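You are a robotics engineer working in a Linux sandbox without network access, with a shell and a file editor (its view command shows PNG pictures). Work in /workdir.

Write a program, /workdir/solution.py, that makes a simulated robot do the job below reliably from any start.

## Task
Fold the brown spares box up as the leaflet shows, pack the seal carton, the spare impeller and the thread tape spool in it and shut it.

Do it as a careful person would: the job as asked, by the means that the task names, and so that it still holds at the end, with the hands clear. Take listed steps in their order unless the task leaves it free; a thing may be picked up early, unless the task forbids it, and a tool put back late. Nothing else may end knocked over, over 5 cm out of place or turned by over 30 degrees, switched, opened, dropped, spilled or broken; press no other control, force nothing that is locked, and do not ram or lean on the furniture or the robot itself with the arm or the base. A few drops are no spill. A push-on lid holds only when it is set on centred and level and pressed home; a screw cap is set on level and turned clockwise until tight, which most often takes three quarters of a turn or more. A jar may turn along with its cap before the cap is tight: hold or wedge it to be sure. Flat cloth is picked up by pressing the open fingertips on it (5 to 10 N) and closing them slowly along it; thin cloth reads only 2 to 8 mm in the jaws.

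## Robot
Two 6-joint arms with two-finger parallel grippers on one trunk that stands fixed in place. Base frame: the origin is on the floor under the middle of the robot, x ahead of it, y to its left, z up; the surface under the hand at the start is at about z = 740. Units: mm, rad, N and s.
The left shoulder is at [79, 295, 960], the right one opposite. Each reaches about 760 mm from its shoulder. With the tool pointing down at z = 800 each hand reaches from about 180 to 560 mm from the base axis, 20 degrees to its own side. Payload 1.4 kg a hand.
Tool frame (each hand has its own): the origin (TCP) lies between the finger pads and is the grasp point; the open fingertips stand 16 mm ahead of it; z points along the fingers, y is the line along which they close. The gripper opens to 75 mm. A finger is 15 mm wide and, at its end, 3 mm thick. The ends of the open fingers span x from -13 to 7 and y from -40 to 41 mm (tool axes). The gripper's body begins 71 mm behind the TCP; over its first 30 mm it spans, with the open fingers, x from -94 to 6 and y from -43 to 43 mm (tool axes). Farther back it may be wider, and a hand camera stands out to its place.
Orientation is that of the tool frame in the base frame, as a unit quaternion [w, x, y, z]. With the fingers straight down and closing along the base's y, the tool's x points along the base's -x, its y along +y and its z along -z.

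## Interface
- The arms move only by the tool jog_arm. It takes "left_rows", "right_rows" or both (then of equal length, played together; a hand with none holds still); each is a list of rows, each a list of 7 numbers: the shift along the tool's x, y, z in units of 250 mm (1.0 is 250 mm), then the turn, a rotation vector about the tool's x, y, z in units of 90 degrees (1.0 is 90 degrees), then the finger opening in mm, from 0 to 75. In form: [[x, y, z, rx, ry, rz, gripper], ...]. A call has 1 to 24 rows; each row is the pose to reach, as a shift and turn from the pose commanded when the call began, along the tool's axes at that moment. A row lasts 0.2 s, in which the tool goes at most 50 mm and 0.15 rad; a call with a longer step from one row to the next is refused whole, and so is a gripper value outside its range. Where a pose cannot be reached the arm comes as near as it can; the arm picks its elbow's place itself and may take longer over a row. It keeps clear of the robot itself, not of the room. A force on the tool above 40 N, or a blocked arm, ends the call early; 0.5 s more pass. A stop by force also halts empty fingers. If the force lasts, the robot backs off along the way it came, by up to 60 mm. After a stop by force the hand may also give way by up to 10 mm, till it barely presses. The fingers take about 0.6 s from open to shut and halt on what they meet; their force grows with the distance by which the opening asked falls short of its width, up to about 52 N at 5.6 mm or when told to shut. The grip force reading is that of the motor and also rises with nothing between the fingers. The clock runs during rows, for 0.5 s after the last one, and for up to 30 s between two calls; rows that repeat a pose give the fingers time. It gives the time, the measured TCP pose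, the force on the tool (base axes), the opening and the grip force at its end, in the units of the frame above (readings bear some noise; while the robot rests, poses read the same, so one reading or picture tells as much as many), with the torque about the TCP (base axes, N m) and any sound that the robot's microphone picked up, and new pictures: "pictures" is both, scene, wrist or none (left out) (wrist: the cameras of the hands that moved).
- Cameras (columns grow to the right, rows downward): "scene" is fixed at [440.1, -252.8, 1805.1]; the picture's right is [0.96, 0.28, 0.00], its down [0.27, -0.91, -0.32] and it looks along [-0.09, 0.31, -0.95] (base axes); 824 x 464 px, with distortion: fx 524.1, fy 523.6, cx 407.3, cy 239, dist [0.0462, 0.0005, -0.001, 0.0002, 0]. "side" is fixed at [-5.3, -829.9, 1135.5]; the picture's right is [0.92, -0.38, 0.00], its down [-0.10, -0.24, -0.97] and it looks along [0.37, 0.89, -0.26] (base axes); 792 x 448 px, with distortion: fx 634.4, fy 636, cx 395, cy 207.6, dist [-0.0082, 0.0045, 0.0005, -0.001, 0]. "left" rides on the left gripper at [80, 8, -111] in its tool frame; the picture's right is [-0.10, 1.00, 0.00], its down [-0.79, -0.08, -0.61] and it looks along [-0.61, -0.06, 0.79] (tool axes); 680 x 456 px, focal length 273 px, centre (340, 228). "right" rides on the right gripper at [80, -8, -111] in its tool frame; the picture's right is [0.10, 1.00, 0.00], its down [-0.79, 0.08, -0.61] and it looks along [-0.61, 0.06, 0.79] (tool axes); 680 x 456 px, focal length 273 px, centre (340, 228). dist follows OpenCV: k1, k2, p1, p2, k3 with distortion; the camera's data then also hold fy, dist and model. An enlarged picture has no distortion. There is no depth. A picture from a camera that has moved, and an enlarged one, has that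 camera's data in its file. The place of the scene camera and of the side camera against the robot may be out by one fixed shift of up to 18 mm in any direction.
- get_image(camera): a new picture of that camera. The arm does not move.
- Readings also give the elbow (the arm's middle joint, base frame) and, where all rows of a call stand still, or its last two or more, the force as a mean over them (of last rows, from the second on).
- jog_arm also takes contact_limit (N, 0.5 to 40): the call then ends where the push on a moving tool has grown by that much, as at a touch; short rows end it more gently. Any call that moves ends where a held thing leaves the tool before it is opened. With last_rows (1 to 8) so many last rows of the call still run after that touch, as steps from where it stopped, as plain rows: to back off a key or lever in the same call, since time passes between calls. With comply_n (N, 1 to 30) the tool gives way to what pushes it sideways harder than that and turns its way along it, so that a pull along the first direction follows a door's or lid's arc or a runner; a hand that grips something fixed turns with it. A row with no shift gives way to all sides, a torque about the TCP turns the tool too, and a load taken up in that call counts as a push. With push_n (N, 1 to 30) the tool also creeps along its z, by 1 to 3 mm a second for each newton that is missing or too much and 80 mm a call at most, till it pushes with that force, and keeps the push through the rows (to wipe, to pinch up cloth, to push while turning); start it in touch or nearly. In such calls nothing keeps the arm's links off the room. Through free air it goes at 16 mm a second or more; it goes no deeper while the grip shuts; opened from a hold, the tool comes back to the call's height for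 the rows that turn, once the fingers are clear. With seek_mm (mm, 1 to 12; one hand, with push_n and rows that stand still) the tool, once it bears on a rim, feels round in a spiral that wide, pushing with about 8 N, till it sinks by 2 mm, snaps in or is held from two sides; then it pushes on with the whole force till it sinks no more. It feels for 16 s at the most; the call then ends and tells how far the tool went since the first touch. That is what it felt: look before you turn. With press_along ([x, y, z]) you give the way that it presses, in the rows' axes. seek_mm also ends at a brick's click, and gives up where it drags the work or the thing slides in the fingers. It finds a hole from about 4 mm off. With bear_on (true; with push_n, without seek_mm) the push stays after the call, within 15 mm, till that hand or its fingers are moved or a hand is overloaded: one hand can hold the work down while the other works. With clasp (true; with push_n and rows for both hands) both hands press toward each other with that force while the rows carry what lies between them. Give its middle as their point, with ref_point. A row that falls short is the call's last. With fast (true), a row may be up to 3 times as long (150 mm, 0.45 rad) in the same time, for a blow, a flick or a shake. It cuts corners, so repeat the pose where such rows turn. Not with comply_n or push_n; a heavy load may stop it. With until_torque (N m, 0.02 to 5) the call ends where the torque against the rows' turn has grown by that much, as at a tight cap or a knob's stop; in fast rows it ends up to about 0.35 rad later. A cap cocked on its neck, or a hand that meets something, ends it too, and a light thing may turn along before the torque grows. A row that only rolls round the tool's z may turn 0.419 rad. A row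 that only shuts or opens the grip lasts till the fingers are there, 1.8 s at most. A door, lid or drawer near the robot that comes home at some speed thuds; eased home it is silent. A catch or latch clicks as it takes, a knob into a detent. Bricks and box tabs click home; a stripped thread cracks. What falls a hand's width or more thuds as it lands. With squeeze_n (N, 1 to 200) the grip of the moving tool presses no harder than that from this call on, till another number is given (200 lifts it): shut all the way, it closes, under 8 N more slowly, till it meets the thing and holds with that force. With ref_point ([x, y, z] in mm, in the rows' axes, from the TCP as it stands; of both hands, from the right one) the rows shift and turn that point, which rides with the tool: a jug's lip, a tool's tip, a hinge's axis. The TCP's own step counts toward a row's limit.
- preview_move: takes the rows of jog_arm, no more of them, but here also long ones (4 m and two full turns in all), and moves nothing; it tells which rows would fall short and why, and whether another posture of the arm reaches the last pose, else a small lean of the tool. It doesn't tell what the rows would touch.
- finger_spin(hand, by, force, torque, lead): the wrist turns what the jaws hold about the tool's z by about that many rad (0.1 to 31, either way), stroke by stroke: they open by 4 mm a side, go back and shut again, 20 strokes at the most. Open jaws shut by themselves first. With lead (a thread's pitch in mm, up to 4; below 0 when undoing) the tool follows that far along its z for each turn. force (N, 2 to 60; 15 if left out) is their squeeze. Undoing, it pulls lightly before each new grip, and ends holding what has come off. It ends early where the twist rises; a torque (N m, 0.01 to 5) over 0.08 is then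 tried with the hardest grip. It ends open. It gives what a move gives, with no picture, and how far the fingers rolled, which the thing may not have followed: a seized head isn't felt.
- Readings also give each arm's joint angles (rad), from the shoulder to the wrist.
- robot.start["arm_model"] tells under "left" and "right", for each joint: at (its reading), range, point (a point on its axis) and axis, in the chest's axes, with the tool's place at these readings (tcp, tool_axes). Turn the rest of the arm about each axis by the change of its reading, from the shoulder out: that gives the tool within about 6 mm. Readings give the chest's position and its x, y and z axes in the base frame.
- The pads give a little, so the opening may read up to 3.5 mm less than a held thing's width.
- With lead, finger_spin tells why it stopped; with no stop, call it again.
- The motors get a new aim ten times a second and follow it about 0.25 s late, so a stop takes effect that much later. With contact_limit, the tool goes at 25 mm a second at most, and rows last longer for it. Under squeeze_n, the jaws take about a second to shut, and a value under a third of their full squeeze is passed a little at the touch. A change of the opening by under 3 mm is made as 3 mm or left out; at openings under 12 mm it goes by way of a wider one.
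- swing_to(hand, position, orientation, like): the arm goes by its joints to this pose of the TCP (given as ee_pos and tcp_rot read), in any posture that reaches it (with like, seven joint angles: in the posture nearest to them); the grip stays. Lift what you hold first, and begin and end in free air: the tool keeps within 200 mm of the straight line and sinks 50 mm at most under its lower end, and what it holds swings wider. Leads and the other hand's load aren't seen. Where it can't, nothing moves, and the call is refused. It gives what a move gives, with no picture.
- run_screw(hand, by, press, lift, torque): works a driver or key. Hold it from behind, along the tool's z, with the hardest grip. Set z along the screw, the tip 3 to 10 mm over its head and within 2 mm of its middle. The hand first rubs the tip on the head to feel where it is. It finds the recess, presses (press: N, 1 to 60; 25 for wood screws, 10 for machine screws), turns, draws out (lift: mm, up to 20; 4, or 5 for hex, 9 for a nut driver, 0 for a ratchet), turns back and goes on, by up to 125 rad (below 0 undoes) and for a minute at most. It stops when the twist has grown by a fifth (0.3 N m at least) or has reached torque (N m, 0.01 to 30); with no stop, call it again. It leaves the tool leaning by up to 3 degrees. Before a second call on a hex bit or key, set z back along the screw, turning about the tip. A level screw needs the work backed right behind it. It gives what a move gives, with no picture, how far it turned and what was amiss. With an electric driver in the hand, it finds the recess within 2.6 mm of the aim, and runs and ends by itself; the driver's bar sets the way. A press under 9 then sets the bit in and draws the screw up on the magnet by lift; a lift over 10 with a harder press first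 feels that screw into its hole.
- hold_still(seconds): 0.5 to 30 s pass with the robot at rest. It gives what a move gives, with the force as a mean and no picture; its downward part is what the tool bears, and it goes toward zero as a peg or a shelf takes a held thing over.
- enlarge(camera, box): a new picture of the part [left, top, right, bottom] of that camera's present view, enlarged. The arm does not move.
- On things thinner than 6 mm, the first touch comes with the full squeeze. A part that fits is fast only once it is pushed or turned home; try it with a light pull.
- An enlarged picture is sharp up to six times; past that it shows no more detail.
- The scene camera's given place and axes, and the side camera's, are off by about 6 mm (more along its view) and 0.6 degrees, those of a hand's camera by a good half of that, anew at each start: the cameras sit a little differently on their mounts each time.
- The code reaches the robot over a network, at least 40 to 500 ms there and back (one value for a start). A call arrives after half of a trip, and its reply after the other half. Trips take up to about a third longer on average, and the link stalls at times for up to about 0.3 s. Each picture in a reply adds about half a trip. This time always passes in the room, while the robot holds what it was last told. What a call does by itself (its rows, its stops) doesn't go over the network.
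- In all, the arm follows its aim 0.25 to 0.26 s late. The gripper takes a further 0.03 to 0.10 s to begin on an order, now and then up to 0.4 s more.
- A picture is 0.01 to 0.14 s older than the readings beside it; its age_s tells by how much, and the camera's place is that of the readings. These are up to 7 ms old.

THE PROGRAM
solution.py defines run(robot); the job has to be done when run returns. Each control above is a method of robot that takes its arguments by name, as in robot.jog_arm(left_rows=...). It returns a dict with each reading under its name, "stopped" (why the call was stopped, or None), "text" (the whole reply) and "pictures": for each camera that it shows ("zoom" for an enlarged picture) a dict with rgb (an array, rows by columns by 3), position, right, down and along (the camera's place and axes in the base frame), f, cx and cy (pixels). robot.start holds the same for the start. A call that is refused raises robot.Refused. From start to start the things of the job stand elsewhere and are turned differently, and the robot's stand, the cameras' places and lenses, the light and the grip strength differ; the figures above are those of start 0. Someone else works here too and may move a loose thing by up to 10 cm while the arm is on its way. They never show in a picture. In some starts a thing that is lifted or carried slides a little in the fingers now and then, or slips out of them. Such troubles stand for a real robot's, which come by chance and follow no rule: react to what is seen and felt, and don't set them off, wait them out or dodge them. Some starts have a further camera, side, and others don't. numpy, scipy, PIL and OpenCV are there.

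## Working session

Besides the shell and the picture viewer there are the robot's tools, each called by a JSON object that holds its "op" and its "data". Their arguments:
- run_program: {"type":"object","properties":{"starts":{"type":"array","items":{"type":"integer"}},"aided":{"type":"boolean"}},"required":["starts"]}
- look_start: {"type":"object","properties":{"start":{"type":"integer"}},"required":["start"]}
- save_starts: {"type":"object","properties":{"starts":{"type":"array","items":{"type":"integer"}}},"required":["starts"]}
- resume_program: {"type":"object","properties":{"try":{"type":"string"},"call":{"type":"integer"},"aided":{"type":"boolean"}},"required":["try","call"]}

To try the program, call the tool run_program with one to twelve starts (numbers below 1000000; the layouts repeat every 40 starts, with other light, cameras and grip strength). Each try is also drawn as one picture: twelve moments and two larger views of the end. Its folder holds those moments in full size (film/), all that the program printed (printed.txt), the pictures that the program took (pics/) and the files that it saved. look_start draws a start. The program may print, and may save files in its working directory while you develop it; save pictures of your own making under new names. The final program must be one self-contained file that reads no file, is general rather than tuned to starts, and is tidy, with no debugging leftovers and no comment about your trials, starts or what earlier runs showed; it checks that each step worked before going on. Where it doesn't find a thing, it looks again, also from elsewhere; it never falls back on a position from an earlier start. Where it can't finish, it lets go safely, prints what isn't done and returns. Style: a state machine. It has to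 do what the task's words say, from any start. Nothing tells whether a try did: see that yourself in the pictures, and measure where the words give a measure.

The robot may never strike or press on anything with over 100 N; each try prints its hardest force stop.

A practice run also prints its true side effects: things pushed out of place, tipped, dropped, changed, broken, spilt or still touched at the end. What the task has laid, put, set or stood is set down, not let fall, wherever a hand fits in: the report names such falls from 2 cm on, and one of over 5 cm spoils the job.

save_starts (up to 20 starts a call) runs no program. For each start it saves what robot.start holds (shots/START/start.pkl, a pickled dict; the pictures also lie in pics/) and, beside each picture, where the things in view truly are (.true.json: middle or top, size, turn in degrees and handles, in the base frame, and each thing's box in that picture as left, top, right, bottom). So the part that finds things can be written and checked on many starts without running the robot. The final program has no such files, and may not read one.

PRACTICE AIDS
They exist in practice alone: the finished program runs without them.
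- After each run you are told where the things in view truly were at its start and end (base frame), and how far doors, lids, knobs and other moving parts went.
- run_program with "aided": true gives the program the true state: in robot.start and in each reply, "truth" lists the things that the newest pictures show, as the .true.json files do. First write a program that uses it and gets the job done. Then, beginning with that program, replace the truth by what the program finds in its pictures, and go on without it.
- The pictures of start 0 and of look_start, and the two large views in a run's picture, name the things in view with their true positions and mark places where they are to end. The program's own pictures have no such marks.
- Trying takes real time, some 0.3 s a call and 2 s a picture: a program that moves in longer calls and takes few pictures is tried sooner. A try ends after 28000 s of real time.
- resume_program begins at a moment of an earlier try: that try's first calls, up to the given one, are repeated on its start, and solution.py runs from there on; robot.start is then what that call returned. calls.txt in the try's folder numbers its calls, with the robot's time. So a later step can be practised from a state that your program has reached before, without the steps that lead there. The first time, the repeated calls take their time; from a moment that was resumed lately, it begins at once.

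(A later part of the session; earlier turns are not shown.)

```bash
cd /workdir; ls runs | tail -30; for r in 055 071 074 076; do echo ==== $r; cat runs/${r}_start10/printed.txt | tail -60 | cut -c1-230; done
```

```text
047_start10
048_start10
049_start10
050_start10
051_start10
052_start10
053_start10
054_start10
055_start10
056_start10
057_start10
058_start10
059_start10
060_start10
061_start10
062_start10
063_start10
064_start10
065_start10
066_start10
067_start10
068_start10
069_start10
070_start10
071_start10
072_start10
073_start10
074_start10
075_start10
076_start10
==== 055
begin {} [386, 38] 6.0 [  -3.9 -121.9  106.6] F[-0.7  0.4 -1.1] g74.8/0.1 hold 11.7
 roll [ 45  85 -20  30   2   1] [-1.2  5.6  1.1] {'F': 55.9, 'T': 56.5, 'I': 22.2} [386, 38] 6.0 [ -1.2 -87.   76.1] F[-1.3 -1.9 -0.4] g30.2/0.2 hold 10.3
 roll [ 65  92 -18  55   2   2] [-2.6  5.  -0.2] {'F': 70.6, 'T': 64.6, 'I': 25.1} [386, 38] 6.0 [ -2.6 -69.5  65.4] F[ 0.3 -1.6  0.6] g55.0/0.0 hold 10.6
 roll [ 85  98 -12  56   2   3] [-3.4  3.3 -2.7] {'LF': 89.2, 'L': 86.6, 'F': 86.2, 'T': 72.0, 'RF': 89.2, 'I': 28.4} [386, 38] 6.0 [ -3.4 -47.2  50.1] F[-0.5 -1.9  1.5] g55.0/0.0 hold 10.5
 roll [ 90 115  -4  50   1   4] [-3.4  0.9 -2.6] {'L': 88.2, 'T': 83.0, 'R': 88.2, 'I': 36.0} [386, 38] 6.0 [ -3.4 -45.4  37.2] F[-2.  -1.2  2.8] g49.2/1.7 hold 10.6
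 roll [ 90 135   0  40   0   4] [-4.1 -0.8 -2.5] {'L': 89.9, 'F': 88.7, 'T': 96.1, 'R': 89.9, 'I': 39.1} [386, 38] 6.0 [ -4.1 -49.9  26.9] F[-2.3 -1.8  4.5] g39.8/0.4 hold 11.4
 down {'T': 97.1, 'I': 55.0} [386, 38] 6.0 [ -1.9 -52.6   9.6] F[ 0.2 -0.5  3.1] g34.4/1.3 hold 11.0
  # 379 stopped in row 10 (right hand): the held thing left the tool; the commanded pose is now the measured one
 shut {'L': 89.0, 'T': 79.5, 'I': 99.6} [387, 38] 6.0 [  0.9 -62.9  12.4] F[ 1.4 -0.1  0.3] g12.2/0.5 hold 1.0
  # 384 heard: click, click
8 {'F': 89.7, 'T': 80.7} [387, 38] 6.0 [  1.9 -63.3  11.7] F[1.  0.4 0. ] g8.8/22.7 hold 0.4
4 {} [387, 38] 6.0 [  1.9 -63.3  11.8] F[-0.3  0.4  0.2] g8.4/51.7 hold 0.9
open {'I': 98.4} [387, 38] 6.0 [  0.2 -64.5  78.5] F[-0.2 -0.7 -1.4] g74.4/0.0 hold 0.6
 seen {'F': '88+-0.9', 'T': '88+-4.0', 'I': '92+-4.0'} fit 0.99 {} [387, 38] 6.0
SAVE rolled call 397
==== 071
plan right ('F', 1, 10, 0) ('lid', 150, 180, 0)
  (look059 right 0.00)
While rolling the front wall over the ears: the box does not look as expected.
== RECOVER call 493 t=899 box (362,45,9)
== FRONT_WALL call 502 t=923 box (362,45,9)
plan right ('F', 1, 10, 0) ('lid', 150, 180, 0)
  (look063 right 0.00)
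While rolling the front wall over the ears: the box does not look as expected.
== RECOVER call 510 t=942 box (362,45,9)
== FRONT_WALL call 519 t=966 box (362,45,9)
plan right ('F', 1, 10, 0) ('lid', 150, 180, 0)
  (look067 right 0.00)
While rolling the front wall over the ears: the box does not look as expected.
== RECOVER call 527 t=985 box (362,45,9)
== FRONT_WALL call 536 t=1009 box (362,45,9)
plan right ('F', 1, 10, 0) ('lid', 150, 180, 0)
  (look071 right 0.00)
While rolling the front wall over the ears: the box does not look as expected.
== RECOVER call 544 t=1028 box (362,45,9)
== FRONT_WALL call 553 t=1052 box (362,45,9)
plan right ('F', 1, 10, 0) ('lid', 150, 180, 0)
  (look075 right 0.00)
While rolling the front wall over the ears: the box does not look as expected.
== RECOVER call 561 t=1071 box (362,45,9)
== FRONT_WALL call 570 t=1094 box (362,45,9)
plan right ('F', 1, 10, 0) ('lid', 150, 180, 0)
  (look079 right 0.00)
While rolling the front wall over the ears: the box does not look as expected.
== RECOVER call 578 t=1113 box (362,45,9)
== FRONT_WALL call 587 t=1137 box (362,45,9)
plan right ('F', 1, 10, 0) ('lid', 150, 180, 0)
  (look083 right 0.00)
While rolling the front wall over the ears: the box does not look as expected.
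== RECOVER call 595 t=1156 box (362,45,9)
== FRONT_WALL call 604 t=1180 box (362,45,9)
plan right ('F', 1, 10, 0) ('lid', 150, 180, 0)
  (look087 right 0.00)
While rolling the front wall over the ears: the box does not look as expected.
== RECOVER call 612 t=1199 box (362,45,9)
== FRONT_WALL call 621 t=1223 box (362,45,9)
plan right ('F', 1, 10, 0) ('lid', 150, 180, 0)
  (look091 right 0.00)
While rolling the front wall over the ears: the box does not look as expected.
== RECOVER call 629 t=1242 box (362,45,9)
== FRONT_WALL call 638 t=1266 box (362,45,9)
plan right ('F', 1, 10, 0) ('lid', 150, 180, 0)
  (look095 right 0.00)
While rolling the front wall over the ears: the box does not look as expected.
== RECOVER call 646 t=1285 box (362,44,9)
== FRONT_WALL call 655 t=1310 box (362,44,9)
plan right ('F', 1, 10, 0) ('lid', 150, 180, 0)
  (look099 right 0.00)
While rolling the front wall over the ears: the box does not look as expected.
== RECOVER call 663 t=1329 box (362,44,9)
== FRONT_WALL call 672 t=1353 box (362,44,9)
plan right ('F', 1, 10, 0) ('lid', 150, 180, 0)
  (look103 right 0.00)
While rolling the front wall over the ears: the box does not look as expected.
== RECOVER call 680 t=1372 box (362,44,9)
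Not done: rolling the front wall over the ears; folding the wings and the flap; raising the back wall; packing the parts; shutting the lid
==== 074
 seen {'RW': '93+-0.8'} fit 1.00 {'RW': 90.8} [373, 34] 20.0
== WINGS call 721 t=1237 box (364,38,20)
slide left ('R', 1, 15) [500. -40.] 109.87
  (look030 left 0.74)
  (look031 left 0.77)
 seen {} fit 0.80 {} [505, -42] 110.0
plan right ('LW', 1, 12, 0, 149) None
pinched -2.0 5 [45.0, 43.8, 43.6, 42.4] {'LW': 47.4} [505, -40] 110.0
 seen {'LW': '18+-1.5'} fit 1.00 {'LW': 19.3} [505, -38] 109.0
 held 10.37 {'LW': 149.0} [506, -36] 109.0 [-45.4 195.6  19.8] F[-0.3  0.4  5.7] g1.8/51.5
 seen {'LW': '90+-0.8'} fit 0.99 {'LW': 89.0} [506, -42] 109.0
== WINGS call 778 t=1349 box (502,-42,109)
== BACK_WALL call 778 t=1349 box (502,-42,109)
slide left ('R', 1, 15) [380. 140.] 398.61
  (look036 left 0.84)
  (look037 left 0.80)
 seen {} fit 0.80 {} [383, 152] 40.0
plan left ('RW', 1, 35) ('wall', -45, -1, 18)
  (look038 right 0.72)
While raising the back wall: the front wall is not between the fingers.
== RECOVER call 796 t=1391 box (382,146,39)
== BACK_WALL call 807 t=1420 box (396,159,45)
slide left ('L', 1, 0) [400. 160.] 394.58
  (look042 left 0.87)
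  (look043 left 0.88)
 seen {} fit 0.88 {'F': 49.4, 'T': 49.7} [407, 161] 36.0
plan left ('RW', 1, 35) ('wall', -45, -1, 36)
  (look044 right 0.87)
While raising the back wall: the front wall is not between the fingers.
== RECOVER call 824 t=1461 box (399,161,35)
== BACK_WALL call 835 t=1488 box (414,189,37)
plan left ('RW', 1, 35) ('wall', -45, -1, 36)
While raising the back wall: the front wall is not between the fingers.
== RECOVER call 842 t=1509 box (414,190,37)
  (look049 scene 0.85)
== BACK_WALL call 853 t=1536 box (413,246,36)
slide left ('L', 1, 0) [380. 260.] 35.6
  (look052 left 0.78)
  (look053 left 0.87)
 seen {} fit 0.87 {'F': 16.7, 'T': 38.7, 'I': 56.2, 'L': 86.0, 'LF': 81.3} [388, 257] 36.0
plan left ('RW', 1, 20) ('wall', -45, -1, 36)
  (look054 right 0.84)
While raising the back wall: the front wall is not between the fingers.
== RECOVER call 870 t=1578 box (382,257,35)
== BACK_WALL call 881 t=1604 box (383,258,36)
plan left ('RW', 1, 20) ('wall', -45, -1, 36)
  (look058 right 0.84)
While raising the back wall: the front wall is not between the fingers.
== RECOVER call 888 t=1627 box (383,257,36)
== BACK_WALL call 899 t=1654 box (383,257,36)
slide left ('L', 1, 0) [340. 120.] 336.07
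  (look062 left 0.79)
  (look063 left 0.85)
 seen {} fit 0.85 {'LF': 87.9} [344, 115] -23.0
plan left ('LW', 1, 0) ('wall', 45, 1, 18)
While raising the back wall: the front wall is not between the fingers.
== RECOVER call 917 t=1697 box (337,117,-23)
  (look065 scene 0.88)
  (look067 right 0.78)
Not done: raising the back wall; packing the parts; shutting the lid
==== 076
== FRONT_WALL call 386 t=737 box (361,46,9)
plan right ('F', 1, 10, 12) ('lid', 150, 180, 0)
  (look002 right 0.89)
 seen {'F': '43+-0.8', 'I': '30+-1.8'} fit 0.89 {'F': 43.6, 'T': 1.4, 'I': 30.2} [369, 42] 10.0
 deep [-0.5 -1.1 -0.2] {'F': 45.0, 'T': 6.9, 'I': 22.8} [369, 42] 10.0 [ -12.5 -108.9   43.1] F[ 1.1 -0.3  2.8] g3.0/21.5 hold 11.6
 top 31.45 54.83 [-0.5 -5.6 -2.6] {'F': 30.0, 'T': 14.7, 'I': 45.0} [369, 42] 10.0 [ -12.5 -119.2   32.1] F[-0.4  0.7  3.2] g4.0/23.2 hold 11.1
 top 19.9 81.02 [-0.9 -4.8 -3.1] {'F': 16.7, 'T': 39.9, 'I': 47.5} [369, 42] 10.0 [ -12.9 -122.3   21.6] F[-0.8 -0.7  3.9] g4.0/24.2 hold 10.7
 top 8.0 108.0 [-1.1 -4.3 -4.8] {'F': 2.4, 'T': 69.3} [369, 42] 10.0 [ -13.1 -123.8    8.5] F[-1.  -2.4  4.6] g4.0/22.8 hold 11.7
 top {'T': 70.8, 'I': 46.5} [369, 42] 10.0 [ -12.9 -123.2    8.2] F[-0.7 -2.7  3.7] g4.0/23.0 hold 11.6
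 seen {'F': '19+-1.2', 'T': '48+-4.8', 'I': '20+-4.3'} fit 0.90 {'F': 20.1, 'T': 41.0, 'I': 25.0} [369, 42] 10.0
SAVE 426
 up [ 0.  -2.7 -0. ] {'B': 12.6, 'F': 42.4, 'lid': 1.7} [369, 44] 10.0 tilt 14 759.0 [-12.  -42.   73.1] F[-1.9 -4.8  0.9] g75.0/0.1 hold 12.4
 roll [ 48.  -40.   50.    3.    0.5] [-0.7  0.6 -1.1] {'F': 30.7, 'T': 32.8, 'I': 36.7, 'lid': 3.1} [369, 45] 10.0 tilt 16 763.0 [-12.7 -48.3  64. ] F[ 0.9 -0.7  0. ] g51.0/10.5 hold 11.5
 roll [ 49. -22.  38.   2.   3.] [-0.2 -3.5 -5. ] {'B': 11.7, 'F': 39.8, 'T': 11.7, 'I': 67.4} [369, 45] 10.0 tilt 15 762.0 [-12.2 -54.3  52.1] F[-0.5 -3.1  0.6] g46.4/46.7 hold 11.3
 roll [47.   0.  32.   1.   4.5] [-1.1 -8.  -9.5] {'B': 9.7, 'F': 54.5, 'T': 22.6} [369, 44] 10.0 tilt 12 758.0 [-13.1 -61.   38.6] F[-0.7 -3.2  1.1] g46.0/45.6 hold 10.6
 roll [36.  0. 28.  0.  5.] [ -2.4 -10.5  -9.6] {'B': 6.4, 'T': 27.0, 'lid': 1.9} [369, 43] 9.0 tilt 8 753.0 [-14.4 -65.5  27.4] F[ 3.3 -0.5 -0.1] g45.8/44.5 hold 9.8
 set {} [368, 43] 9.0 tilt 8 752.0 [-14.1 -65.8  26. ] F[ 1.  -1.6  1.2] g45.8/44.3 hold 10.3
SAVE 447
 clamp 30 {'B': 4.6, 'F': 56.8, 'T': 29.0, 'I': 66.4, 'lid': 0.2} [368, 43] 9.0 tilt 5 747.0 [-14.9 -68.7  16.2] F[ 0.5 -1.8  1.4] g45.6/43.6 hold 9.8
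 clamp 20 {'B': 1.6, 'T': 30.7} [368, 43] 9.0 tilt 2 743.0 [-15.9 -69.6   8.7] F[-0.  -1.3  1.9] g45.6/43.1 hold 10.8
 clamp 14 {'B': -0.0, 'F': 58.8} [367, 43] 9.0 [-16.1 -69.7   5.2] F[ 0.2 -1.   6.4] g45.6/42.5 hold 10.1
 clamp 11 {} [367, 43] 9.0 [-14.8 -70.8   5.2] F[ 1.1 -0.3  8.1] g45.6/42.9 hold 10.3
 clamp 8 {} [367, 43] 9.0 [-15.2 -71.    4.9] F[2.1 0.5 7.9] g45.4/42.2 hold 11.2
 clamp 4 {'I': 65.5} [367, 43] 9.0 [-14.7 -70.8   4.9] F[ 0.9 -0.6  7.9] g45.4/42.0 hold 11.4
  (look006 right 0.00)
 seen {'F': '25+-2.5', 'T': '55+-5.3', 'I': '22+-4.7'} fit 0.84 {'B': 1.4, 'F': 28.9, 'T': 34.4, 'I': 37.7} [367, 43] 9.0 tilt 1 743.0
== FRONT_WALL call 471 t=859 box (357,45,9)
halted
```

```bash
cd /workdir; grep -n "" runs/074_start10/printed.txt | sed -n 1,75p | cut -c1-250; echo; cat runs/075_start10/printed.txt | cut -c1-220 | head -40
```

```text
1:== FRONT_WALL call 386 t=737 box (361,46,9)
2:plan right ('F', 1, 10, 0) ('lid', 150, 180, 0)
3:  (look001 right 0.89)
4: seen {'F': '41+-1.1', 'I': '32+-2.3'} fit 1.00 {'F': 40.9, 'T': 1.4, 'I': 33.9} [369, 42] 10.0
5: deep [-0.6 -0.6 -0.4] {'F': 42.4, 'T': 9.2, 'I': 24.2} [369, 42] 10.0 [  -0.6 -108.7   38.9] F[ 0.2 -0.7  2.6] g3.6/51.5 hold 9.9
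6: top 32.41 53.2 [ 0.  -4.2 -2.3] {'F': 29.7, 'T': 36.8} [369, 42] 10.0 [   0.  -117.5   30. ] F[-2.6  0.   3.9] g3.4/51.9 hold 11.0
7: top 23.34 76.25 [ 0.1 -3.5 -1.5] {'F': 21.6, 'T': 58.5} [369, 42] 10.0 [   0.1 -121.    23. ] F[-1.9 -0.4  4.6] g3.4/52.0 hold 10.2
8: top 14.0 100.0 [0.3 1.4 7.3] {'F': 22.7, 'T': 69.8} [369, 42] 10.0 [   0.3 -118.9   23.3] F[-1.8 -0.1  8.9] g3.2/52.0 hold 10.9
9: top {'F': 18.3, 'T': 81.3, 'I': 16.5} [369, 42] 10.0 [   0.6 -119.5   20.2] F[-0.5 -0.5  6.6] g2.8/52.3 hold 11.1
10: seen {'F': '27+-1.3', 'T': '50+-5.5', 'I': '20+-4.8'} fit 1.00 {'F': 28.2, 'T': 44.1, 'I': 25.0} [369, 42] 10.0
11: up [-0.1  2.7  2.7] {'RF': 89.6, 'B': 4.8, 'F': 89.3, 'LF': 89.6} [369, 42] 10.0 tilt 5 747.0 [ -0.1 -36.6  75.8] F[-1.9 -4.  -0.3] g75.0/0.0 hold 10.3
12: roll [ 48.  -40.   50.    3.    0.5] [-0.4  2.1  1. ] {'B': 3.8, 'F': 87.8, 'I': 28.1} [369, 42] 10.0 tilt 4 746.0 [ -0.4 -46.7  66.1] F[-1.7 -2.2  1.2] g50.0/0.5 hold 11.5
13: roll [ 47. -20.  48.   2.   2.] [ 0.3  1.8 -0.1] {'B': 2.0, 'T': 55.6, 'I': 38.5} [369, 42] 10.0 tilt 2 744.0 [  0.3 -44.2  56.2] F[-0.7 -0.9  0.7] g49.8/0.2 hold 11.5
14: roll [43.  0. 46.  1.  3.] [-0.6  0.8 -1.2] {'R': 87.7, 'B': -0.0, 'F': 89.2, 'T': 67.3, 'I': 48.8} [369, 42] 10.0 [ -0.6 -45.2  42.8] F[-1.4 -1.5  2. ] g47.0/0.2 hold 10.5
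15: roll [29.   0.  40.   0.   3.5] [-0.5 -1.1 -2.6] {'T': 80.8, 'I': 57.7, 'L': 88.6} [369, 42] 10.0 [ -0.5 -50.1  27.4] F[0.7 0.2 3.2] g38.2/0.5 hold 11.3
16: roll [ 7.   0.  36.   0.   3.5] [-0.2  0.3 -1.7] {'R': 89.1, 'F': 88.2, 'T': 86.3, 'I': 65.1} [369, 42] 10.0 [ -0.2 -50.7   6.3] F[-1.1  0.3  2. ] g35.2/1.5 hold 10.2
17: down {} [369, 42] 10.0 [ -0.7 -51.1   5.5] F[-0.3  1.1  1.5] g35.4/1.0 hold 10.8
18:  # 450 stopped in row 10 (right hand): the held thing left the tool; the commanded pose is now the measured one
19: clamp 12 {'F': 89.8, 'T': 69.5, 'I': 109.0} [369, 43] 10.0 [  0.5 -63.    8.2] F[ 1.1  0.1 -0.3] g12.0/0.0 hold 10.7
20: clamp 8 {'I': 110.3} [369, 43] 10.0 [  0.4 -63.5   7.9] F[ 1.3  1.6 -0.5] g8.8/20.8 hold 11.5
21: clamp 4 {} [369, 43] 10.0 [  0.4 -63.5   7.9] F[1.6 1.8 0. ] g8.6/36.3 hold 11.2
22:  (look006 right 0.70)
23: seen {'F': '50+-1.3', 'T': '58+-5.3', 'I': '56+-5.3'} fit 0.87 {'RF': 88.0, 'F': 51.5, 'T': 49.4, 'I': 63.9, 'LF': 87.9} [369, 43] 10.0
24:== FRONT_WALL call 465 t=845 box (363,44,9)
25:plan right ('F', 1, 10, 0) ('lid', 150, 180, 0)
26: up [-0.8  1.9  4.4] {'RF': 90.0, 'B': 2.5, 'F': 90.4, 'LF': 90.1} [370, 43] 10.0 tilt 2 744.0 [ -0.8 -37.4  77.5] F[-2.9 -4.1  1.6] g75.0/0.7 hold 9.5
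27: roll [ 48.  -40.   50.    3.    0.5] [-0.4  2.5  2.2] {'B': 1.4, 'F': 88.7} [370, 45] 10.0 tilt 1 743.0 [ -0.4 -46.4  67.3] F[-1.4 -1.9  0.7] g49.8/0.3 hold 10.3
28: roll [ 47. -20.  48.   2.   2.] [-0.3 -0.8 -1.8] {'RF': 89.1, 'B': -0.0, 'F': 83.6, 'LF': 89.0} [370, 45] 10.0 [ -0.3 -46.7  54.4] F[-2.4 -2.8  1.1] g49.8/0.2 hold 10.1
29: roll [43.  0. 46.  1.  3.] [-1.9 -1.2 -2.6] {'T': 55.3, 'I': 69.0} [370, 45] 10.0 [ -1.9 -47.2  41.4] F[-1.4 -2.1  0.9] g47.0/0.6 hold 10.6
30: roll [29.   0.  40.   0.   3.5] [-2.1 -1.  -4.1] {'F': 86.5, 'T': 60.2, 'I': 81.8} [370, 45] 10.0 [ -2.1 -50.   26. ] F[0.4 0.6 0.8] g41.2/0.4 hold 10.7
31: roll [ 7.   0.  36.   0.   3.5] [-1.8  1.1 -4.9] {'F': 87.4, 'T': 64.1, 'I': 86.9} [370, 45] 10.0 [ -1.8 -49.9   3.1] F[0.4 1.4 0.9] g35.4/0.7 hold 11.3
32: down {} [370, 45] 10.0 [ -2.3 -49.9   3. ] F[1.3 0.9 1.6] g35.2/0.0 hold 10.6
33:  # 500 stopped in row 10 (right hand): the held thing left the tool; the commanded pose is now the measured one
34: clamp 12 {'B': 1.0, 'F': 89.8, 'T': 69.6, 'I': 108.4} [370, 45] 10.0 tilt 1 743.0 [ -2.  -60.4   5.1] F[-0.6  1.5 -0.8] g10.8/3.7 hold 12.2
35: clamp 8 {'B': 0.0, 'I': 109.9} [370, 45] 10.0 [ -1.9 -61.6   4.2] F[1.2 2.3 0.3] g8.6/29.7 hold 11.9
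36: clamp 4 {} [370, 45] 10.0 [ -1.9 -61.6   4.2] F[-0.7  2.4 -0.1] g8.6/37.8 hold 11.7
37:  (look009 right 0.72)
38: seen {'F': '53+-1.4', 'T': '59+-5.3', 'I': '54+-5.8'} fit 0.90 {'RF': 88.0, 'F': 51.8, 'T': 49.1, 'I': 64.6, 'LF': 87.9} [370, 45] 10.0
39:== FRONT_WALL call 515 t=903 box (363,47,10)
40:plan right ('F', 1, 10, 0) ('lid', 150, 180, 0)
41: up [-1.7  1.8  3.4] {'RF': 90.1, 'B': 2.8, 'F': 90.4, 'LF': 90.1} [370, 45] 10.0 tilt 3 745.0 [ -1.7 -37.5  76.5] F[-2.  -3.7  0.8] g75.0/0.0 hold 8.9
42: roll [ 48.  -40.   50.    3.    0.5] [-2.4  3.1 -0.1] {'B': 1.6} [370, 47] 10.0 tilt 2 743.0 [ -2.4 -45.7  65. ] F[-0.9 -2.1  1.3] g49.8/0.4 hold 8.8
43: roll [ 47. -20.  48.   2.   2.] [-1.6 -0.7 -3.5] {'RF': 89.1, 'B': -0.0, 'F': 84.4, 'LF': 89.1} [370, 47] 10.0 [ -1.6 -46.6  52.8] F[-0.8 -1.6  0.7] g49.8/0.7 hold 9.7
44: roll [43.  0. 46.  1.  3.] [-2.1 -1.4 -4.2] {'T': 55.5, 'I': 70.3} [370, 47] 10.0 [ -2.1 -47.4  39.9] F[-2.9 -2.6  1.8] g47.0/0.6 hold 9.6
45: roll [29.   0.  40.   0.   3.5] [-1.7 -0.9 -5.9] {'F': 86.7, 'T': 60.2, 'I': 83.0} [370, 47] 10.0 [ -1.7 -49.9  24.1] F[-0.6  0.4  1.2] g41.2/0.5 hold 9.7
46: roll [ 7.   0.  36.   0.   3.5] [-1.7  1.  -4.8] {'T': 62.8, 'I': 87.9} [370, 47] 10.0 [ -1.7 -50.    3.3] F[-0.8  0.5  2.3] g35.2/0.6 hold 9.2
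47: down {} [370, 47] 10.0 [ -2.  -50.3   2.9] F[0.4 1.  1.4] g35.2/0.1 hold 10.1
48: clamp 12 {'F': 89.8, 'T': 69.6, 'I': 107.9} [370, 47] 10.0 tilt 1 742.0 [ -1.5 -60.7   4.5] F[ 0.2  1.2 -0.6] g11.2/5.0 hold 9.3
49: clamp 8 {'I': 110.2} [370, 47] 10.0 tilt 1 742.0 [ -1.6 -61.7   4. ] F[ 1.   2.4 -0.6] g9.0/13.5 hold 9.5
50: clamp 4 {} [370, 47] 10.0 [ -2.1 -62.    4. ] F[0.4 2.7 0.1] g8.4/52.7 hold 9.7
51:  (look012 right 0.00)
52: seen {'F': '52+-1.6', 'T': '59+-5.3', 'I': '54+-5.8'} fit 0.88 {'RF': 88.0, 'F': 51.9, 'T': 49.1, 'I': 64.9, 'LF': 87.9} [370, 47] 10.0
53:== FRONT_WALL call 563 t=959 box (363,50,10)
54:plan right ('F', 1, 10, 0) ('lid', 150, 180, 0)
55: up [-0.7  1.8  5. ] {'RF': 90.0, 'B': 2.7, 'F': 90.4, 'LF': 90.0} [370, 47] 10.0 tilt 3 745.0 [ -0.7 -37.4  78.1] F[-1.8 -2.8  0.4] g75.0/0.0 hold 10.1
56: roll [ 48.  -40.   50.    3.    0.5] [-1.1  1.2  0.4] {'B': 0.8} [370, 47] 10.0 tilt 1 742.0 [ -1.1 -47.6  65.5] F[-0.3 -1.8  1. ] g49.6/0.5 hold 10.5
57: roll [ 47. -20.  48.   2.   2.] [-0.4 -3.4 -2.4] {'RF': 88.9, 'F': 82.1, 'LF': 88.9} [370, 47] 10.0 [ -0.4 -49.4  53.8] F[-1.7 -2.3  0.7] g49.8/0.0 hold 10.9
58: roll [43.  0. 46.  1.  3.] [-1.8 -3.7 -4.7] {'F': 83.7, 'T': 55.4, 'I': 71.4} [370, 47] 10.0 [ -1.8 -49.7  39.4] F[-2.1 -1.5  1.5] g46.8/0.2 hold 10.9
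59: roll [29.   0.  40.   0.   3.5] [-0.8 -2.1 -4.7] {'F': 86.3, 'T': 60.0, 'I': 82.3} [370, 47] 10.0 [ -0.8 -51.1  25.3] F[-0.5  1.5  1.9] g40.8/0.0 hold 10.3
60: roll [ 7.   0.  36.   0.   3.5] [-0.8 -1.  -4.9] {'F': 87.5, 'T': 63.9, 'I': 88.3} [370, 47] 10.0 [ -0.8 -52.    3.2] F[-0.6  0.7  2.7] g35.2/0.1 hold 11.0
61: down {} [370, 47] 10.0 [ -1.3 -51.9   2.8] F[-1.7  0.1  1.8] g35.0/0.1 hold 9.6
62:  # 597 stopped in row 10 (right hand): the held thing left the tool; the commanded pose is now the measured one
63: clamp 12 {'F': 89.8, 'T': 69.6, 'I': 108.3} [370, 47] 10.0 tilt 1 742.0 [ -1.  -62.8   4.8] F[-0.3  1.8 -1.1] g11.0/4.6 hold 10.5
64: clamp 8 {'B': -0.2, 'T': 72.2} [370, 47] 10.0 [ -0.4 -63.9   4.3] F[0.8 3.3 0. ] g9.2/7.9 hold 10.2
65: clamp 4 {} [370, 47] 10.0 [ -0.6 -63.7   4.3] F[ 0.2  2.5 -0.2] g8.4/52.6 hold 11.1
66: seen {'F': '87+-1.1', 'T': '80+-7.8', 'I': '98+-8.0'} fit 0.98 {'T': 69.6} [370, 47] 10.0
67:== FRONT_WALL call 612 t=1016 box (362,51,10)
68:== WINGS call 612 t=1016 box (362,51,10)
69:plan left ('flap', -1, 0, 0, 124) None
70:pinched -2.0 4 [43.4, 42.2, 42.2, 42.2] {'RB': 87.1, 'RF': 87.6, 'LF': 87.5, 'flap': 49.0} [370, 43] 10.0
71: seen {'flap': '23+-1.6'} fit 1.00 {'I': 64.8, 'flap': 21.0} [370, 41] 10.0
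72:  (look018 left 0.86)
73: held 14.55 {'L': 87.6, 'flap': 122.7} [369, 35] 9.0 [  1.7 221.4  30.2] F[-1.  -0.7  7. ] g2.4/19.3
74: seen {'flap': '74+-0.7'} fit 1.00 {'flap': 72.4} [369, 41] 10.0
75:== WINGS call 657 t=1101 box (361,45,10)

== FRONT_WALL call 386 t=737 box (361,46,9)
plan right ('F', 1, 10, 0) ('lid', 150, 180, 0)
 seen {'F': '44+-1.2', 'I': '28+-2.3'} fit 0.99 {'F': 44.8, 'T': 1.4, 'I': 27.8} [369, 42] 10.0
 deep [0.4 0.3 0.6] {'F': 46.7, 'T': 16.2, 'I': 10.3} [369, 42] 10.0 [   0.4 -105.9   42. ] F[-0.1 -1.1  4.5] g2.6/52.3 hold 11.1
 top 34.36 50.76 [ 1.9 -2.8 -0.4] {'F': 34.5, 'T': 40.7, 'I': 13.0} [369, 42] 10.0 [   1.9 -115.2   33.4] F[-0.4  1.3  4.6] g2.6/51.8 hold 11.6
 top 24.33 75.01 [ 0.6 -0.7  1.9] {'F': 27.1, 'T': 57.5, 'I': 17.0} [369, 42] 10.0 [   0.6 -117.7   27.3] F[-1.4 -0.1  6.3] g2.8/52.0 hold 9.8
 top 14.0 100.0 [1.  2.9 9.3] {'F': 24.8, 'T': 68.8, 'I': 22.1} [369, 42] 10.0 [   1.  -117.5   25.3] F[-0.5  0.4 10.6] g3.2/52.0 hold 11.2
 top {'F': 19.3, 'T': 81.8, 'I': 14.1} [369, 42] 10.0 [   0.6 -119.2   21.1] F[-0.4 -1.   6.5] g2.6/52.0 hold 10.8
 seen {'F': '30+-1.2', 'T': '49+-4.9', 'I': '18+-4.3'} fit 0.99 {'F': 30.1, 'T': 46.2, 'I': 20.2} [369, 42] 10.0
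 over {'F': 43.3, 'T': 77.9, 'I': 40.0} [369, 42] 10.0 [  0.2 -89.4  52. ] F[-2.  -2.9  4.4] g0.0/40.1 hold 10.5
 flat {'RF': 99.6, 'F': -0.1, 'T': 135.7, 'I': 46.1, 'LF': 99.6} [369, 42] 10.0 [   0.5 -101.3    8.4] F[-1.8 -2.1 10.4] g0.0/40.0 hold 11.0
 flat {'RF': 100.9, 'T': 138.0, 'I': 43.6, 'LF': 100.9} [369, 42] 10.0 [   0.5 -100.3    8.1] F[ 0.3 -1.  10.3] g0.0/40.0 hold 11.6
  (look006 right 0.80)
 seen {'F': '7+-2.8', 'T': '73+-7.6', 'I': '32+-8.0'} fit 0.80 {'F': 5.8, 'T': 136.6, 'LF': 104.2} [369, 42] 10.0
  (look007 right 0.81)
  settle [-0.1  0.6  1.5] -> [-0.1  0.6  1.5] 0 calls; trim [0. 0. 0. 0. 0. 0.]
 up [0.5 2.8 3.6] {'RF': 129.3, 'B': 14.8, 'F': 30.6, 'T': 132.5, 'lid': 4.1, 'L': 81.0, 'LF': 129.0} [368, 46] 10.0 tilt 19 767.0 [  0.5 -36.5  76.8] F[-1.8 -2.9  0.3] g75.0/0.1 hold 13.5
 roll [ 48.  -40.   50.    3.    0.5] [-0.   6.2  2.4] {'RF': 124.7, 'F': 26.8, 'L': 78.9, 'LF': 124.5} [368, 46] 10.0 tilt 20 769.0 [ -0.  -42.6  67.6] F[-1.7 -1.5 -0.1] g49.8/0.1 hold 12.5
 roll [ 47. -20.  48.   2.   2.] [-1.4 -3.2 -4.8] {'RF': 128.6, 'B': 15.8, 'F': 30.6, 'LF': 128.4} [368, 46] 10.0 tilt 20 769.0 [ -1.4 -49.1  51.4] F[-0.  -2.7  0.4] g50.0/0.8 hold 9.7
 roll [43.  0. 46.  1.  3.] [-2.7 -9.9 -3.5] {'RF': 144.6, 'F': 48.9, 'T': 129.6, 'lid': 2.9, 'LF': 144.4} [369, 46] 10.0 tilt 18 765.0 [ -2.7 -55.9  40.5] F[-2.1 -3.9  0.6] g47.2/1.0 hold 8.6
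 roll [29.   0.  40.   0.   3.5] [-3.8 -9.9 -6.8] {'RF': 152.4, 'B': 10.6, 'F': 61.2, 'T': 128.1, 'lid': 0.0, 'LF': 152.2} [369, 43] 10.0 tilt 11 754.0 [ -3.8 -58.9  23.2] F[-0.7 -3.2  2.3] g41.6/2.0 hold 10.2
 roll [ 7.   0.  36.   0.   3.5] [-3.8 -8.9 -0. ] {'RF': 157.2, 'B': 3.0, 'F': 71.4, 'T': 114.6, 'I': 55.6, 'LF': 157.1} [369, 42] 10.0 tilt 3 745.0 [ -3.8 -59.9   8. ] F[-0.3 -0.8  4.1] g36.8/3.0 hold 11.1
 down {} [369, 42] 10.0 tilt 3 745.0 [ -4.2 -60.7   7.1] F[-0.6 -2.   2. ] g36.8/2.9 hold 10.6
 clamp 12 {'RF': 153.0, 'B': 5.1, 'F': 83.4, 'T': 81.7, 'I': 92.2, 'L': 77.5, 'LF': 152.9} [369, 43] 10.0 tilt 5 747.0 [ -2.  -59.4  12.9] F[-1.3 -1.   2.3] g14.4/27.4 hold 10.0
  # 469 stopped in row 4 (right hand): the held thing left the tool; the commanded pose is now the measured one
 clamp 8 {'RF': 108.8, 'B': 4.1, 'F': 80.4, 'T': 72.9, 'I': 110.5, 'LF': 108.6} [369, 43] 10.0 tilt 4 746.0 [ -2.8 -64.4  11.1] F[ 0.4  0.1 -0.2] g8.0/2.4 hold 10.4
 clamp 4 {'F': 82.3, 'T': 72.0, 'I': 111.6} [369, 43] 10.0 tilt 4 746.0 [ -2.3 -63.2  10.7] F[0.3 0.8 1.4] g6.2/32.0 hold 11.2
  (look008 right 0.69)
 seen {'F': '43+-1.9', 'T': '55+-5.7', 'I': '54+-5.5'} fit 0.76 {'RF': 99.9, 'B': 1.1, 'F': 42.0, 'T': 94.0, 'I': 88.1, 'LF': 99.9} [369, 43] 10.0 tilt 1 743.0
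== FRONT_WALL call 481 t=873 box (351,44,10)
plan right ('F', 1, 10, 0) ('lid', 150, 180, 0)
  (look009 left 0.69)
  (look010 right 0.75)
 over {} [369, 43] 10.0 tilt 1 743.0 [ -3.  -81.   61.7] F[-0.4 -1.  -0.2] g0.0/39.1 hold 10.9
 flat {'RF': 94.1, 'B': -0.0, 'F': -0.0, 'T': 102.1, 'I': 81.6, 'LF': 94.0} [369, 43] 10.0 [ -2.9 -96.3   5.1] F[ 0.2 -0.4  8.9] g0.0/38.9 hold 10.7
 flat {} [369, 43] 10.0 [ -2.9 -96.3   5.1] F[-1.1 -0.6 10.9] g0.0/38.7 hold 9.8
  (look011 right 0.76)
 seen {'F': '16+-2.3', 'T': '76+-7.8', 'I': '32+-8.0'} fit 0.76 {'F': 12.0, 'T': 82.8, 'I': 64.3} [369, 43] 10.0
  (look012 right 0.83)
  settle [-2.3  0.8  0.7] -> [-1.1  0.5 -1.1] 1 calls; trim [-1.1  5.3 -7.8  4.7  0.   0. ]
```

```bash
cd /workdir; for r in 049 051 053 054; do echo ==== $r; cat runs/${r}_start10/printed.txt | cut -c1-200 | tail -22; done; python - <<'E'
import json
t=json.load(open('shots/10/pics/000_scene.true.json'))
for x in t['things']:
    if 'box' in x['name']: print(x)
print({k:v for k,v in t.items() if k!='things'})
E
```

```text
==== 049
slide left ('L', 1, 0) [360.  60.] 4.63
 seen {} fit 0.88 {'L': 85.5} [371, 55] 5.0
plan right ('RF', -1, -12) ('lid', 150, 210, 0)
 turned {'B': -1.6, 'lid': 1.1, 'RF': 147.4} [371, 55] 5.0 [ 65.3 -28.9  37.6] F[-0.9 -0.9 -0.2] g2.0/52.3
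 seen {'RF': '88+-3.0', 'R': '87+-0.8'} fit 0.89 {'B': -0.7, 'RF': 87.9} [371, 55] 5.0
SAVE ears call 262
plan right ('F', 1, 12, 0) ('lid', 150, 180, 0)
 roll [ 15.   38.  -28.    0.    1.5  -1. ] [-1.1 -1.8 -0.4] {'B': 2.2, 'F': 6.7, 'T': 7.0, 'I': 37.2} [371, 56] 5.0 tilt 3 745.0 [  -1.1 -158.3   50.2] F[-0.3 -1.2 -0.9] g0.0/40.2
 roll [ 35.   45.  -25.    0.    2.   -0.5] [-1.7 -4.5 -2.6] {'B': 4.8, 'F': 14.0, 'T': 12.9, 'I': 53.3} [371, 56] 5.0 tilt 5 748.0 [  -1.7 -129.8   77.6] F[-0.2 -3.4  0. ] g0.0/40.4
 roll [ 60.   45.  -20.   30.    2.    0.5] [-2.7 -2.7  0.8] {'B': 6.7, 'F': 37.3, 'I': 65.9} [371, 56] 5.0 tilt 7 750.0 [  -2.7 -103.8   92.9] F[-3.6 -3.4  0.1] g30.0/0.0
 roll [ 85.  48. -15.  60.   2.   2.] [-3.8 -0.7 -3.2] {'B': 1.2, 'lid': 0.0, 'F': 81.0, 'T': 8.2, 'I': 52.6} [371, 56] 5.0 tilt 1 743.0 [ -3.8 -72.9  84.2] F[-3.  -3.7  0.5] g60.2/0.2
 roll [ 90.  70. -10.  62.   1.   4.] [-4.  -1.3 -3.6] {'B': -0.0, 'LF': 90.2, 'F': 90.4, 'T': 11.0, 'RF': 90.0, 'I': 64.4} [371, 55] 5.0 [ -4.  -57.2  69.8] F[-2.1 -1.9  2.3] g60.2/0.0
 roll [90. 95. -4. 56.  0.  5.] [-4.  -6.8 -5.6] {'T': 12.3, 'I': 93.7} [371, 55] 5.0 [ -4.  -54.6  52.7] F[ 0.1 -2.   3.9] g57.2/0.2
 roll [ 90. 115.   0.  49.   0.   6.] [-4.8 -6.4 -9. ] {'T': 10.2, 'I': 119.8} [371, 55] 5.0 [ -4.8 -53.3  36.2] F[-0.6 -1.6  2. ] g48.8/0.6
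 roll [ 90. 135.   0.  40.   0.   6.] [ -4.6   0.4 -10.5] {'I': 129.0} [371, 55] 5.0 [ -4.6 -49.2  21.6] F[-0.2  2.1  2.1] g39.2/0.9
 roll [ 90. 155.   0.  28.   0.   5.] [ -4.    1.1 -11.4] {'B': -1.2, 'L': 86.8, 'T': 26.7, 'I': 127.4} [371, 55] 5.0 [ -4.  -53.7  10.8] F[1.4 3.3 0.4] g28.4/9.9
 roll [ 90. 172.   0.  16.   0.   4.] [ -3.7   0.1 -11.5] {'T': 50.5, 'I': 120.7} [371, 56] 5.0 [ -3.7 -60.3   5.7] F[1.  4.5 1.1] g16.4/0.9
SAVE roll1 call 305
shut {'L': 87.7, 'T': 57.9} [371, 55] 5.0 [ -4.1 -63.2   5.2] F[0.5 2.1 0.7] g8.6/28.7
['time: 724.7']
off {'B': -0.1, 'LF': 88.1, 'F': 51.9, 'T': 29.0, 'RF': 88.0, 'I': 74.0} [371, 52] 5.0 [ -3.1 -67.1  81.3] F[ 0.4 -0.4 -1. ] g29.6/0.0
SAVE roll2 call 314
==== 051
[-1.  0.  0.] [-1.  0.  0.] [ -8.5 -63.1   5.2]
lean 10 {'lid': 1.7, 'T': 53.8} [379, 34] 5.0 tilt 2 746.0 [-20.5 -64.3  10.9] F[-2.9 -0.6  0.2] g13.2/2.6
lean -5 {'B': 1.4, 'lid': 2.8} [368, 34] 2.0 tilt 4 749.0 [-36.7 -63.5  17.4] F[-1.7 -1.5 -0.3] g13.6/3.7
lean -15 {'lid': 4.1, 'T': 55.3} [360, 34] 1.0 tilt 5 752.0 [-47.3 -62.3  22.7] F[-1.9 -0.3 -1.8] g12.8/5.9
lean -25 {'B': 4.5, 'lid': 0.8, 'RW': 6.0} [364, 33] 1.0 tilt 8 758.0 [-43.2 -63.   29.6] F[-2.8 -1.7  1.5] g12.8/5.3
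w 24 F 0 {} [364, 33] 1.0 tilt 8 756.0 [-43.3 -63.   27.9] F[-0.4 -1.   2.2] g12.4/3.2
[]
w 20 F 0 {'B': 2.8, 'lid': -0.2, 'I': 120.6} [364, 33] 1.0 tilt 7 754.0 [-43.7 -63.5  25.1] F[-0.6 -1.3  2.3] g12.4/2.2
[]
w 16 F 0 {'B': 0.6, 'T': 56.3} [364, 33] 2.0 tilt 6 751.0 [-44.7 -64.1  21. ] F[-1.1 -2.2  1.7] g12.0/1.0
[]
w 12 F 3 {} [364, 33] 2.0 tilt 6 750.0 [-44.2 -63.7  20.2] F[ 1.2 -0.3  8.6] g12.0/1.5
[]
w 11 F 8 {} [364, 33] 2.0 tilt 6 750.0 [-42.5 -62.9  19.5] F[-0.6 -1.7 14.9] g12.0/1.7
[]
w 11 F 14 {} [364, 33] 2.0 tilt 6 750.0 [-41.4 -63.1  19.9] F[-3.3 -3.5 20.1] g12.2/1.7
[]
w 11 F 20 {'RW': 5.0} [364, 33] 2.0 tilt 6 750.0 [-39.9 -63.1  20. ] F[-5.9 -3.3 25.8] g12.0/1.9
[]
w 11 F 26 {'RB': 87.0} [368, 33] 3.0 tilt 6 750.0 [-32.3 -63.5  17.3] F[-7.4 -2.8 30.8] g12.0/1.8
[]
open {'LF': 88.2, 'RW': 1.3, 'F': 57.5, 'T': 31.4, 'RF': 87.9, 'I': 74.1} [348, 36] 4.0 [-58.  -65.7  31.6] F[ 0.9  0.6 -0.7] g60.2/0.1
==== 053
 roll [ 60.   45.  -20.   30.    2.    0.5] [0.4 0.3 1.8] {'F': 44.6, 'T': 12.1, 'I': 58.3} [363, 195] -14.0 tilt 5 747.0 [  55.4 -102.4   94.6] F[-0.7 -4.   0.9] g30.0/0.1
 roll [ 85.  48. -15.  60.   2.   2.] [-0.2 -1.6 -4.1] {'B': 0.4, 'F': 81.6, 'T': 8.7, 'I': 48.7} [363, 195] -14.0 [ 54.8 -75.5  84.6] F[ 0.4 -3.4  1.2] g59.6/0.1
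 roll [ 90.  70. -10.  62.   1.   4.] [-1.6  0.2 -3.4] {'F': 90.4, 'T': 11.5, 'RF': 90.0, 'I': 59.5} [363, 195] -14.0 [ 53.4 -58.1  72.1] F[ 0.  -3.2  2.6] g62.8/0.3
 roll [90. 95. -4. 56.  0.  5.] [ -2.9  -3.8 -10. ] {'T': 12.5, 'I': 93.1} [363, 195] -14.0 [ 52.1 -54.4  51.2] F[ 1.1 -2.6  2.9] g56.0/0.6
 roll [ 90. 115.   0.  49.   0.   4.] [-1.9 -4.7 -6.2] {'I': 105.1} [363, 195] -14.0 [ 53.1 -54.7  42.7] F[ 0.2 -2.4  3.4] g48.8/0.1
 roll [ 90. 135.   0.  40.   0.   3.] [-2.4  0.1 -7. ] {'F': 88.7, 'T': 10.2, 'I': 123.3} [363, 195] -14.0 [ 52.6 -52.7  29.5] F[0.5 0.8 0.4] g39.2/1.8
 roll [ 90. 155.   0.  28.   0.   1.] [-1.6 -0.4 -0.2] {'F': 90.4, 'T': 13.5, 'I': 130.8} [363, 195] -14.0 [ 53.4 -58.4  27.4] F[-0.3  1.2  1.3] g27.2/6.6
 roll [ 90. 175.   0.  14.   0.   0.] [0.2 1.4 4.1] {'T': 38.9, 'I': 125.3} [364, 196] -14.0 [ 55.2 -63.   27.2] F[-0.7  2.1  2.4] g15.2/12.7
SAVE roll1 call 354
w 14 F 0 {'T': 44.7, 'I': 124.1} [365, 196] -14.0 [ 55.4 -63.1  27. ] F[-1.  -4.   3.5] g13.0/12.2
[]
w 11 F 3 {'LF': 89.9, 'T': 46.8, 'I': 122.8} [367, 197] -14.0 [ 58.  -60.3  28.4] F[-3.9 -6.4  7.2] g12.8/7.2
[]
w 10 F 8 {'T': 49.4, 'R': 87.9} [368, 198] -14.0 [ 59.6 -59.5  27.6] F[-2.3 -1.   9.2] g12.6/5.8
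[]
w 10 F 14 {'T': 54.9, 'I': 120.5} [369, 199] -13.0 [ 60.1 -57.1  28.3] F[-3.  -5.  17.9] g11.0/4.9
[]
w 10 F 20 {'T': 62.7, 'I': 114.5} [369, 199] -13.0 [ 60.3 -58.2  28. ] F[-0.9  0.1 23.7] g10.6/2.3
[]
w 10 F 26 {'T': 69.1, 'I': 109.2} [368, 199] -13.0 [ 59.9 -59.   23.5] F[-1.4 -0.3 30.8] g10.4/1.3
[]
open {'RB': 87.0, 'F': 52.0, 'T': 34.4, 'RF': 88.0, 'I': 74.4} [375, 216] -11.0 [ 60.9 -16.5 119.1] F[0.  1.5 0.3] g60.4/0.0
==== 054
 roll [ 60.   42.  -20.    0.    2.    0.5] [-1.9 -0.1  1.4] {'B': 1.2, 'F': 56.1, 'T': 10.8, 'I': 38.4} [387, 38] 6.0 tilt 1 743.0 [ -1.9 -90.7  98.5] F[-3.2 -2.3  1.1] g0.0/30.7
 roll [ 85.   40.  -15.    0.    2.    1.5] [-3.2  3.  -1.1] {'B': -0.0, 'LF': 89.2, 'F': 86.4, 'T': 8.3, 'RF': 89.2, 'I': 33.3} [387, 38] 6.0 [ -3.2 -46.5  97.7] F[-2.5 -1.5  1.3] g0.0/30.4
 seen {'F': '47+-1.1', 'I': '21+-2.2'} fit 1.00 {'LF': 88.2, 'F': 48.3, 'T': 1.4, 'I': 20.4} [387, 38] 6.0
SAVE risen call 331
 deep [-0.6  0.7 -1.4] {'T': 14.1, 'RF': 88.0, 'I': 7.2} [387, 38] 6.0 [  -0.6 -103.3   42. ] F[-0.8 -1.4  3.8] g2.4/51.6
 top 36.43 46.75 [-0.3 -0.4 -0.1] {'F': 38.6, 'T': 38.0} [387, 38] 6.0 [  -0.3 -111.5   35.4] F[0.7 1.3 4.7] g2.4/51.9
 top 25.38 72.98 [-1.5  0.6 -0.2] {'F': 26.8, 'T': 61.9, 'I': 9.9} [387, 38] 6.0 [  -1.5 -116.    26.1] F[1.2 0.9 6.5] g2.4/51.8
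 top 14.0 100.0 [-2.   3.6  6.3] {'F': 22.8, 'T': 77.9, 'I': 13.5} [387, 38] 6.0 [  -2.  -116.8   22.3] F[0.  0.  8.9] g2.6/51.9
 top {'F': 20.8, 'T': 83.3, 'I': 9.8} [387, 38] 6.0 [  -1.6 -116.8   20.8] F[ 0.5 -0.7  6.6] g2.4/51.8
 seen {'F': '31+-1.2', 'T': '52+-5.3', 'I': '11+-4.6'} fit 1.00 {'F': 31.7, 'T': 47.5, 'I': 15.2} [386, 38] 6.0
SAVE broken call 353
 roll [ 45  85 -20  30   2   1] [-0.7  4.9  1.1] {'F': 56.4, 'T': 56.1, 'I': 22.0} [386, 38] 6.0 [ -0.7 -87.7  76.1] F[ 0.1 -1.7  0. ] g30.2/0.1
 roll [ 65  92 -18  55   2   2] [-2.1  4.4 -1.3] {'F': 70.3, 'T': 65.5, 'I': 25.5} [386, 38] 6.0 [ -2.1 -70.1  64.3] F[-2.4 -1.6  0.7] g55.0/0.1
 roll [ 85  98 -12  56   2   3] [-3.   3.9 -2.4] {'LF': 89.2, 'L': 86.6, 'F': 86.1, 'T': 72.2, 'RF': 89.2, 'I': 28.1} [386, 38] 6.0 [ -3.  -46.6  50.4] F[-2.2 -1.4  0.7] g55.0/0.0
 roll [ 90 115  -4  50   1   4] [-3.   0.5 -3. ] {'L': 88.4, 'F': 87.1, 'T': 84.1, 'R': 88.4, 'I': 35.7} [386, 38] 6.0 [ -3.  -45.7  36.8] F[-2.1 -1.9  2.8] g48.8/0.0
 roll [ 90 135   0  40   0   3] [-3.2 -1.2  0.5] {'L': 89.8, 'F': 89.0, 'T': 95.0, 'R': 89.8, 'I': 38.7} [386, 38] 6.0 [ -3.2 -50.3  29.9] F[-0.7 -0.7  3.6] g37.8/0.1
 roll [ 90 155   0  28   0   1] [-2.3 -0.4  3.9] {'F': 90.4, 'T': 97.8, 'I': 53.3} [386, 38] 6.0 [ -2.3 -55.1  24.6] F[-0.   1.   4.4] g26.4/1.6
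 roll [ 90 175   0  14   0   0] [0.4 3.3 8. ] {'F': 89.0, 'T': 83.4, 'I': 82.6} [387, 40] 7.0 [  0.4 -58.2  24.4] F[2.  0.8 4.2] g16.4/26.2
SAVE roll1 call 379
9 {'T': 72.0, 'I': 101.1} [388, 41] 7.0 [  0.4 -57.9  25.4] F[-0.4 -1.   2.6] g12.2/29.8
9 {'I': 102.4} [388, 41] 7.0 [  0.4 -57.9  25.4] F[-0.5  0.4  1.8] g11.8/27.5
open {} [388, 41] 7.0 [  4.  -61.2  22.8] F[ 0.1 -0.   0.3] g59.6/0.0
{'name': 'brown spares box', 'centre': [392.0, -16.0, 741.0], 'size': [173.0, 133.0, 3.0], 'yaw': 45.0, 'tilt': 0, 'foot_top_z': [740.0, 743.0], 'box': [387, 151, 444, 239]}
{'name': 'brown spares box inside', 'top': [391.0, -15.0, 743.0], 'size': [146.0, 96.0], 'yaw': 45.0}
{'name': 'brown spares box left back ear', 'centre': [246.0, -31.0, 741.0], 'handles': [[238.0, -8.0, 741.0]], 'moves': 'turns', 'axis': [0.71, 0.71, 0.0], 'pivot': [266.0, -53.0, 741.0], 'now': 0.0, 'shut_open': [90.0, 0.0], 'box': [377, 240, 408, 266]}
{'name': 'brown spares box back wall', 'centre': [326.0, 50.0, 741.0], 'moves': 'turns', 'axis': [0.71, 0.71, 0.0], 'pivot': [345.0, 31.0, 741.0], 'now': -0.0, 'shut_open': [90.0, 0.0], 'box': [363, 223, 396, 251]}
{'name': 'brown spares box left front ear', 'centre': [377.0, -162.0, 741.0], 'handles': [[400.0, -171.0, 741.0]], 'moves': 'turns', 'axis': [-0.71, -0.71, 0.0], 'pivot': [356.0, -142.0, 741.0], 'now': -0.0, 'shut_open': [90.0, 0.0], 'box': [444, 202, 472, 231]}
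{'name': 'brown spares box left lid wing', 'centre': [188.0, 43.0, 741.0], 'handles': [[165.0, 40.0, 741.0]], 'moves': 'turns', 'axis': [-0.71, 0.71, 0.0], 'pivot': [205.0, 56.0, 741.0], 'now': 0.0, 'shut_open': [90.0, 0.0], 'box': [343, 251, 374, 282]}
{'name': 'brown spares box lid', 'centre': [263.0, 113.0, 741.0], 'moves': 'turns', 'axis': [0.71, 0.71, 0.0], 'pivot': [306.0, 70.0, 741.0], 'now': -0.0, 'shut_open': [90.0, 0.0], 'box': [304, 220, 375, 274]}
{'name': 'brown spares box left side', 'centre': [311.0, -97.0, 741.0], 'moves': 'turns', 'axis': [-0.71, 0.71, 0.0], 'pivot': [331.0, -77.0, 741.0], 'now': -0.0, 'shut_open': [90.0, 0.0], 'box': [397, 213, 455, 259]}
{'name': 'brown spares box lid flap', 'centre': [203.0, 173.0, 741.0], 'handles': [[192.0, 184.0, 741.0]], 'moves': 'turns', 'axis': [0.71, 0.71, 0.0], 'pivot': [219.0, 157.0, 741.0], 'now': 0.0, 'shut_open': [90.0, 0.0], 'box': [286, 227, 329, 274]}
{'name': 'brown spares box right back ear', 'centre': [407.0, 130.0, 741.0], 'handles': [[388.0, 143.0, 741.0]], 'moves': 'turns', 'axis': [0.71, 0.71, 0.0], 'pivot': [429.0, 110.0, 741.0], 'now': 0.0, 'shut_open': [90.0, 0.0]}
{'name': 'brown spares box right lid wing', 'centre': [333.0, 188.0, 741.0], 'handles': [[337.0, 211.0, 741.0]], 'moves': 'turns', 'axis': [0.71, -0.71, 0.0], 'pivot': [321.0, 171.0, 741.0], 'now': 0.0, 'shut_open': [90.0, 0.0]}
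{'name': 'brown spares box front wall', 'centre': [459.0, -83.0, 741.0], 'moves': 'turns', 'axis': [-0.71, -0.71, 0.0], 'pivot': [439.0, -63.0, 741.0], 'now': -0.0, 'shut_open': [90.0, 0.0], 'box': [409, 139, 464, 212]}
{'name': 'brown spares box wall top', 'centre': [481.0, -105.0, 741.0], 'moves': 'turns', 'axis': [-0.71, -0.71, 0.0], 'pivot': [478.0, -102.0, 741.0], 'now': -0.0, 'shut_open': [90.0, 0.0], 'box': [429, 140, 466, 199]}
{'time_s': 0.0}
```

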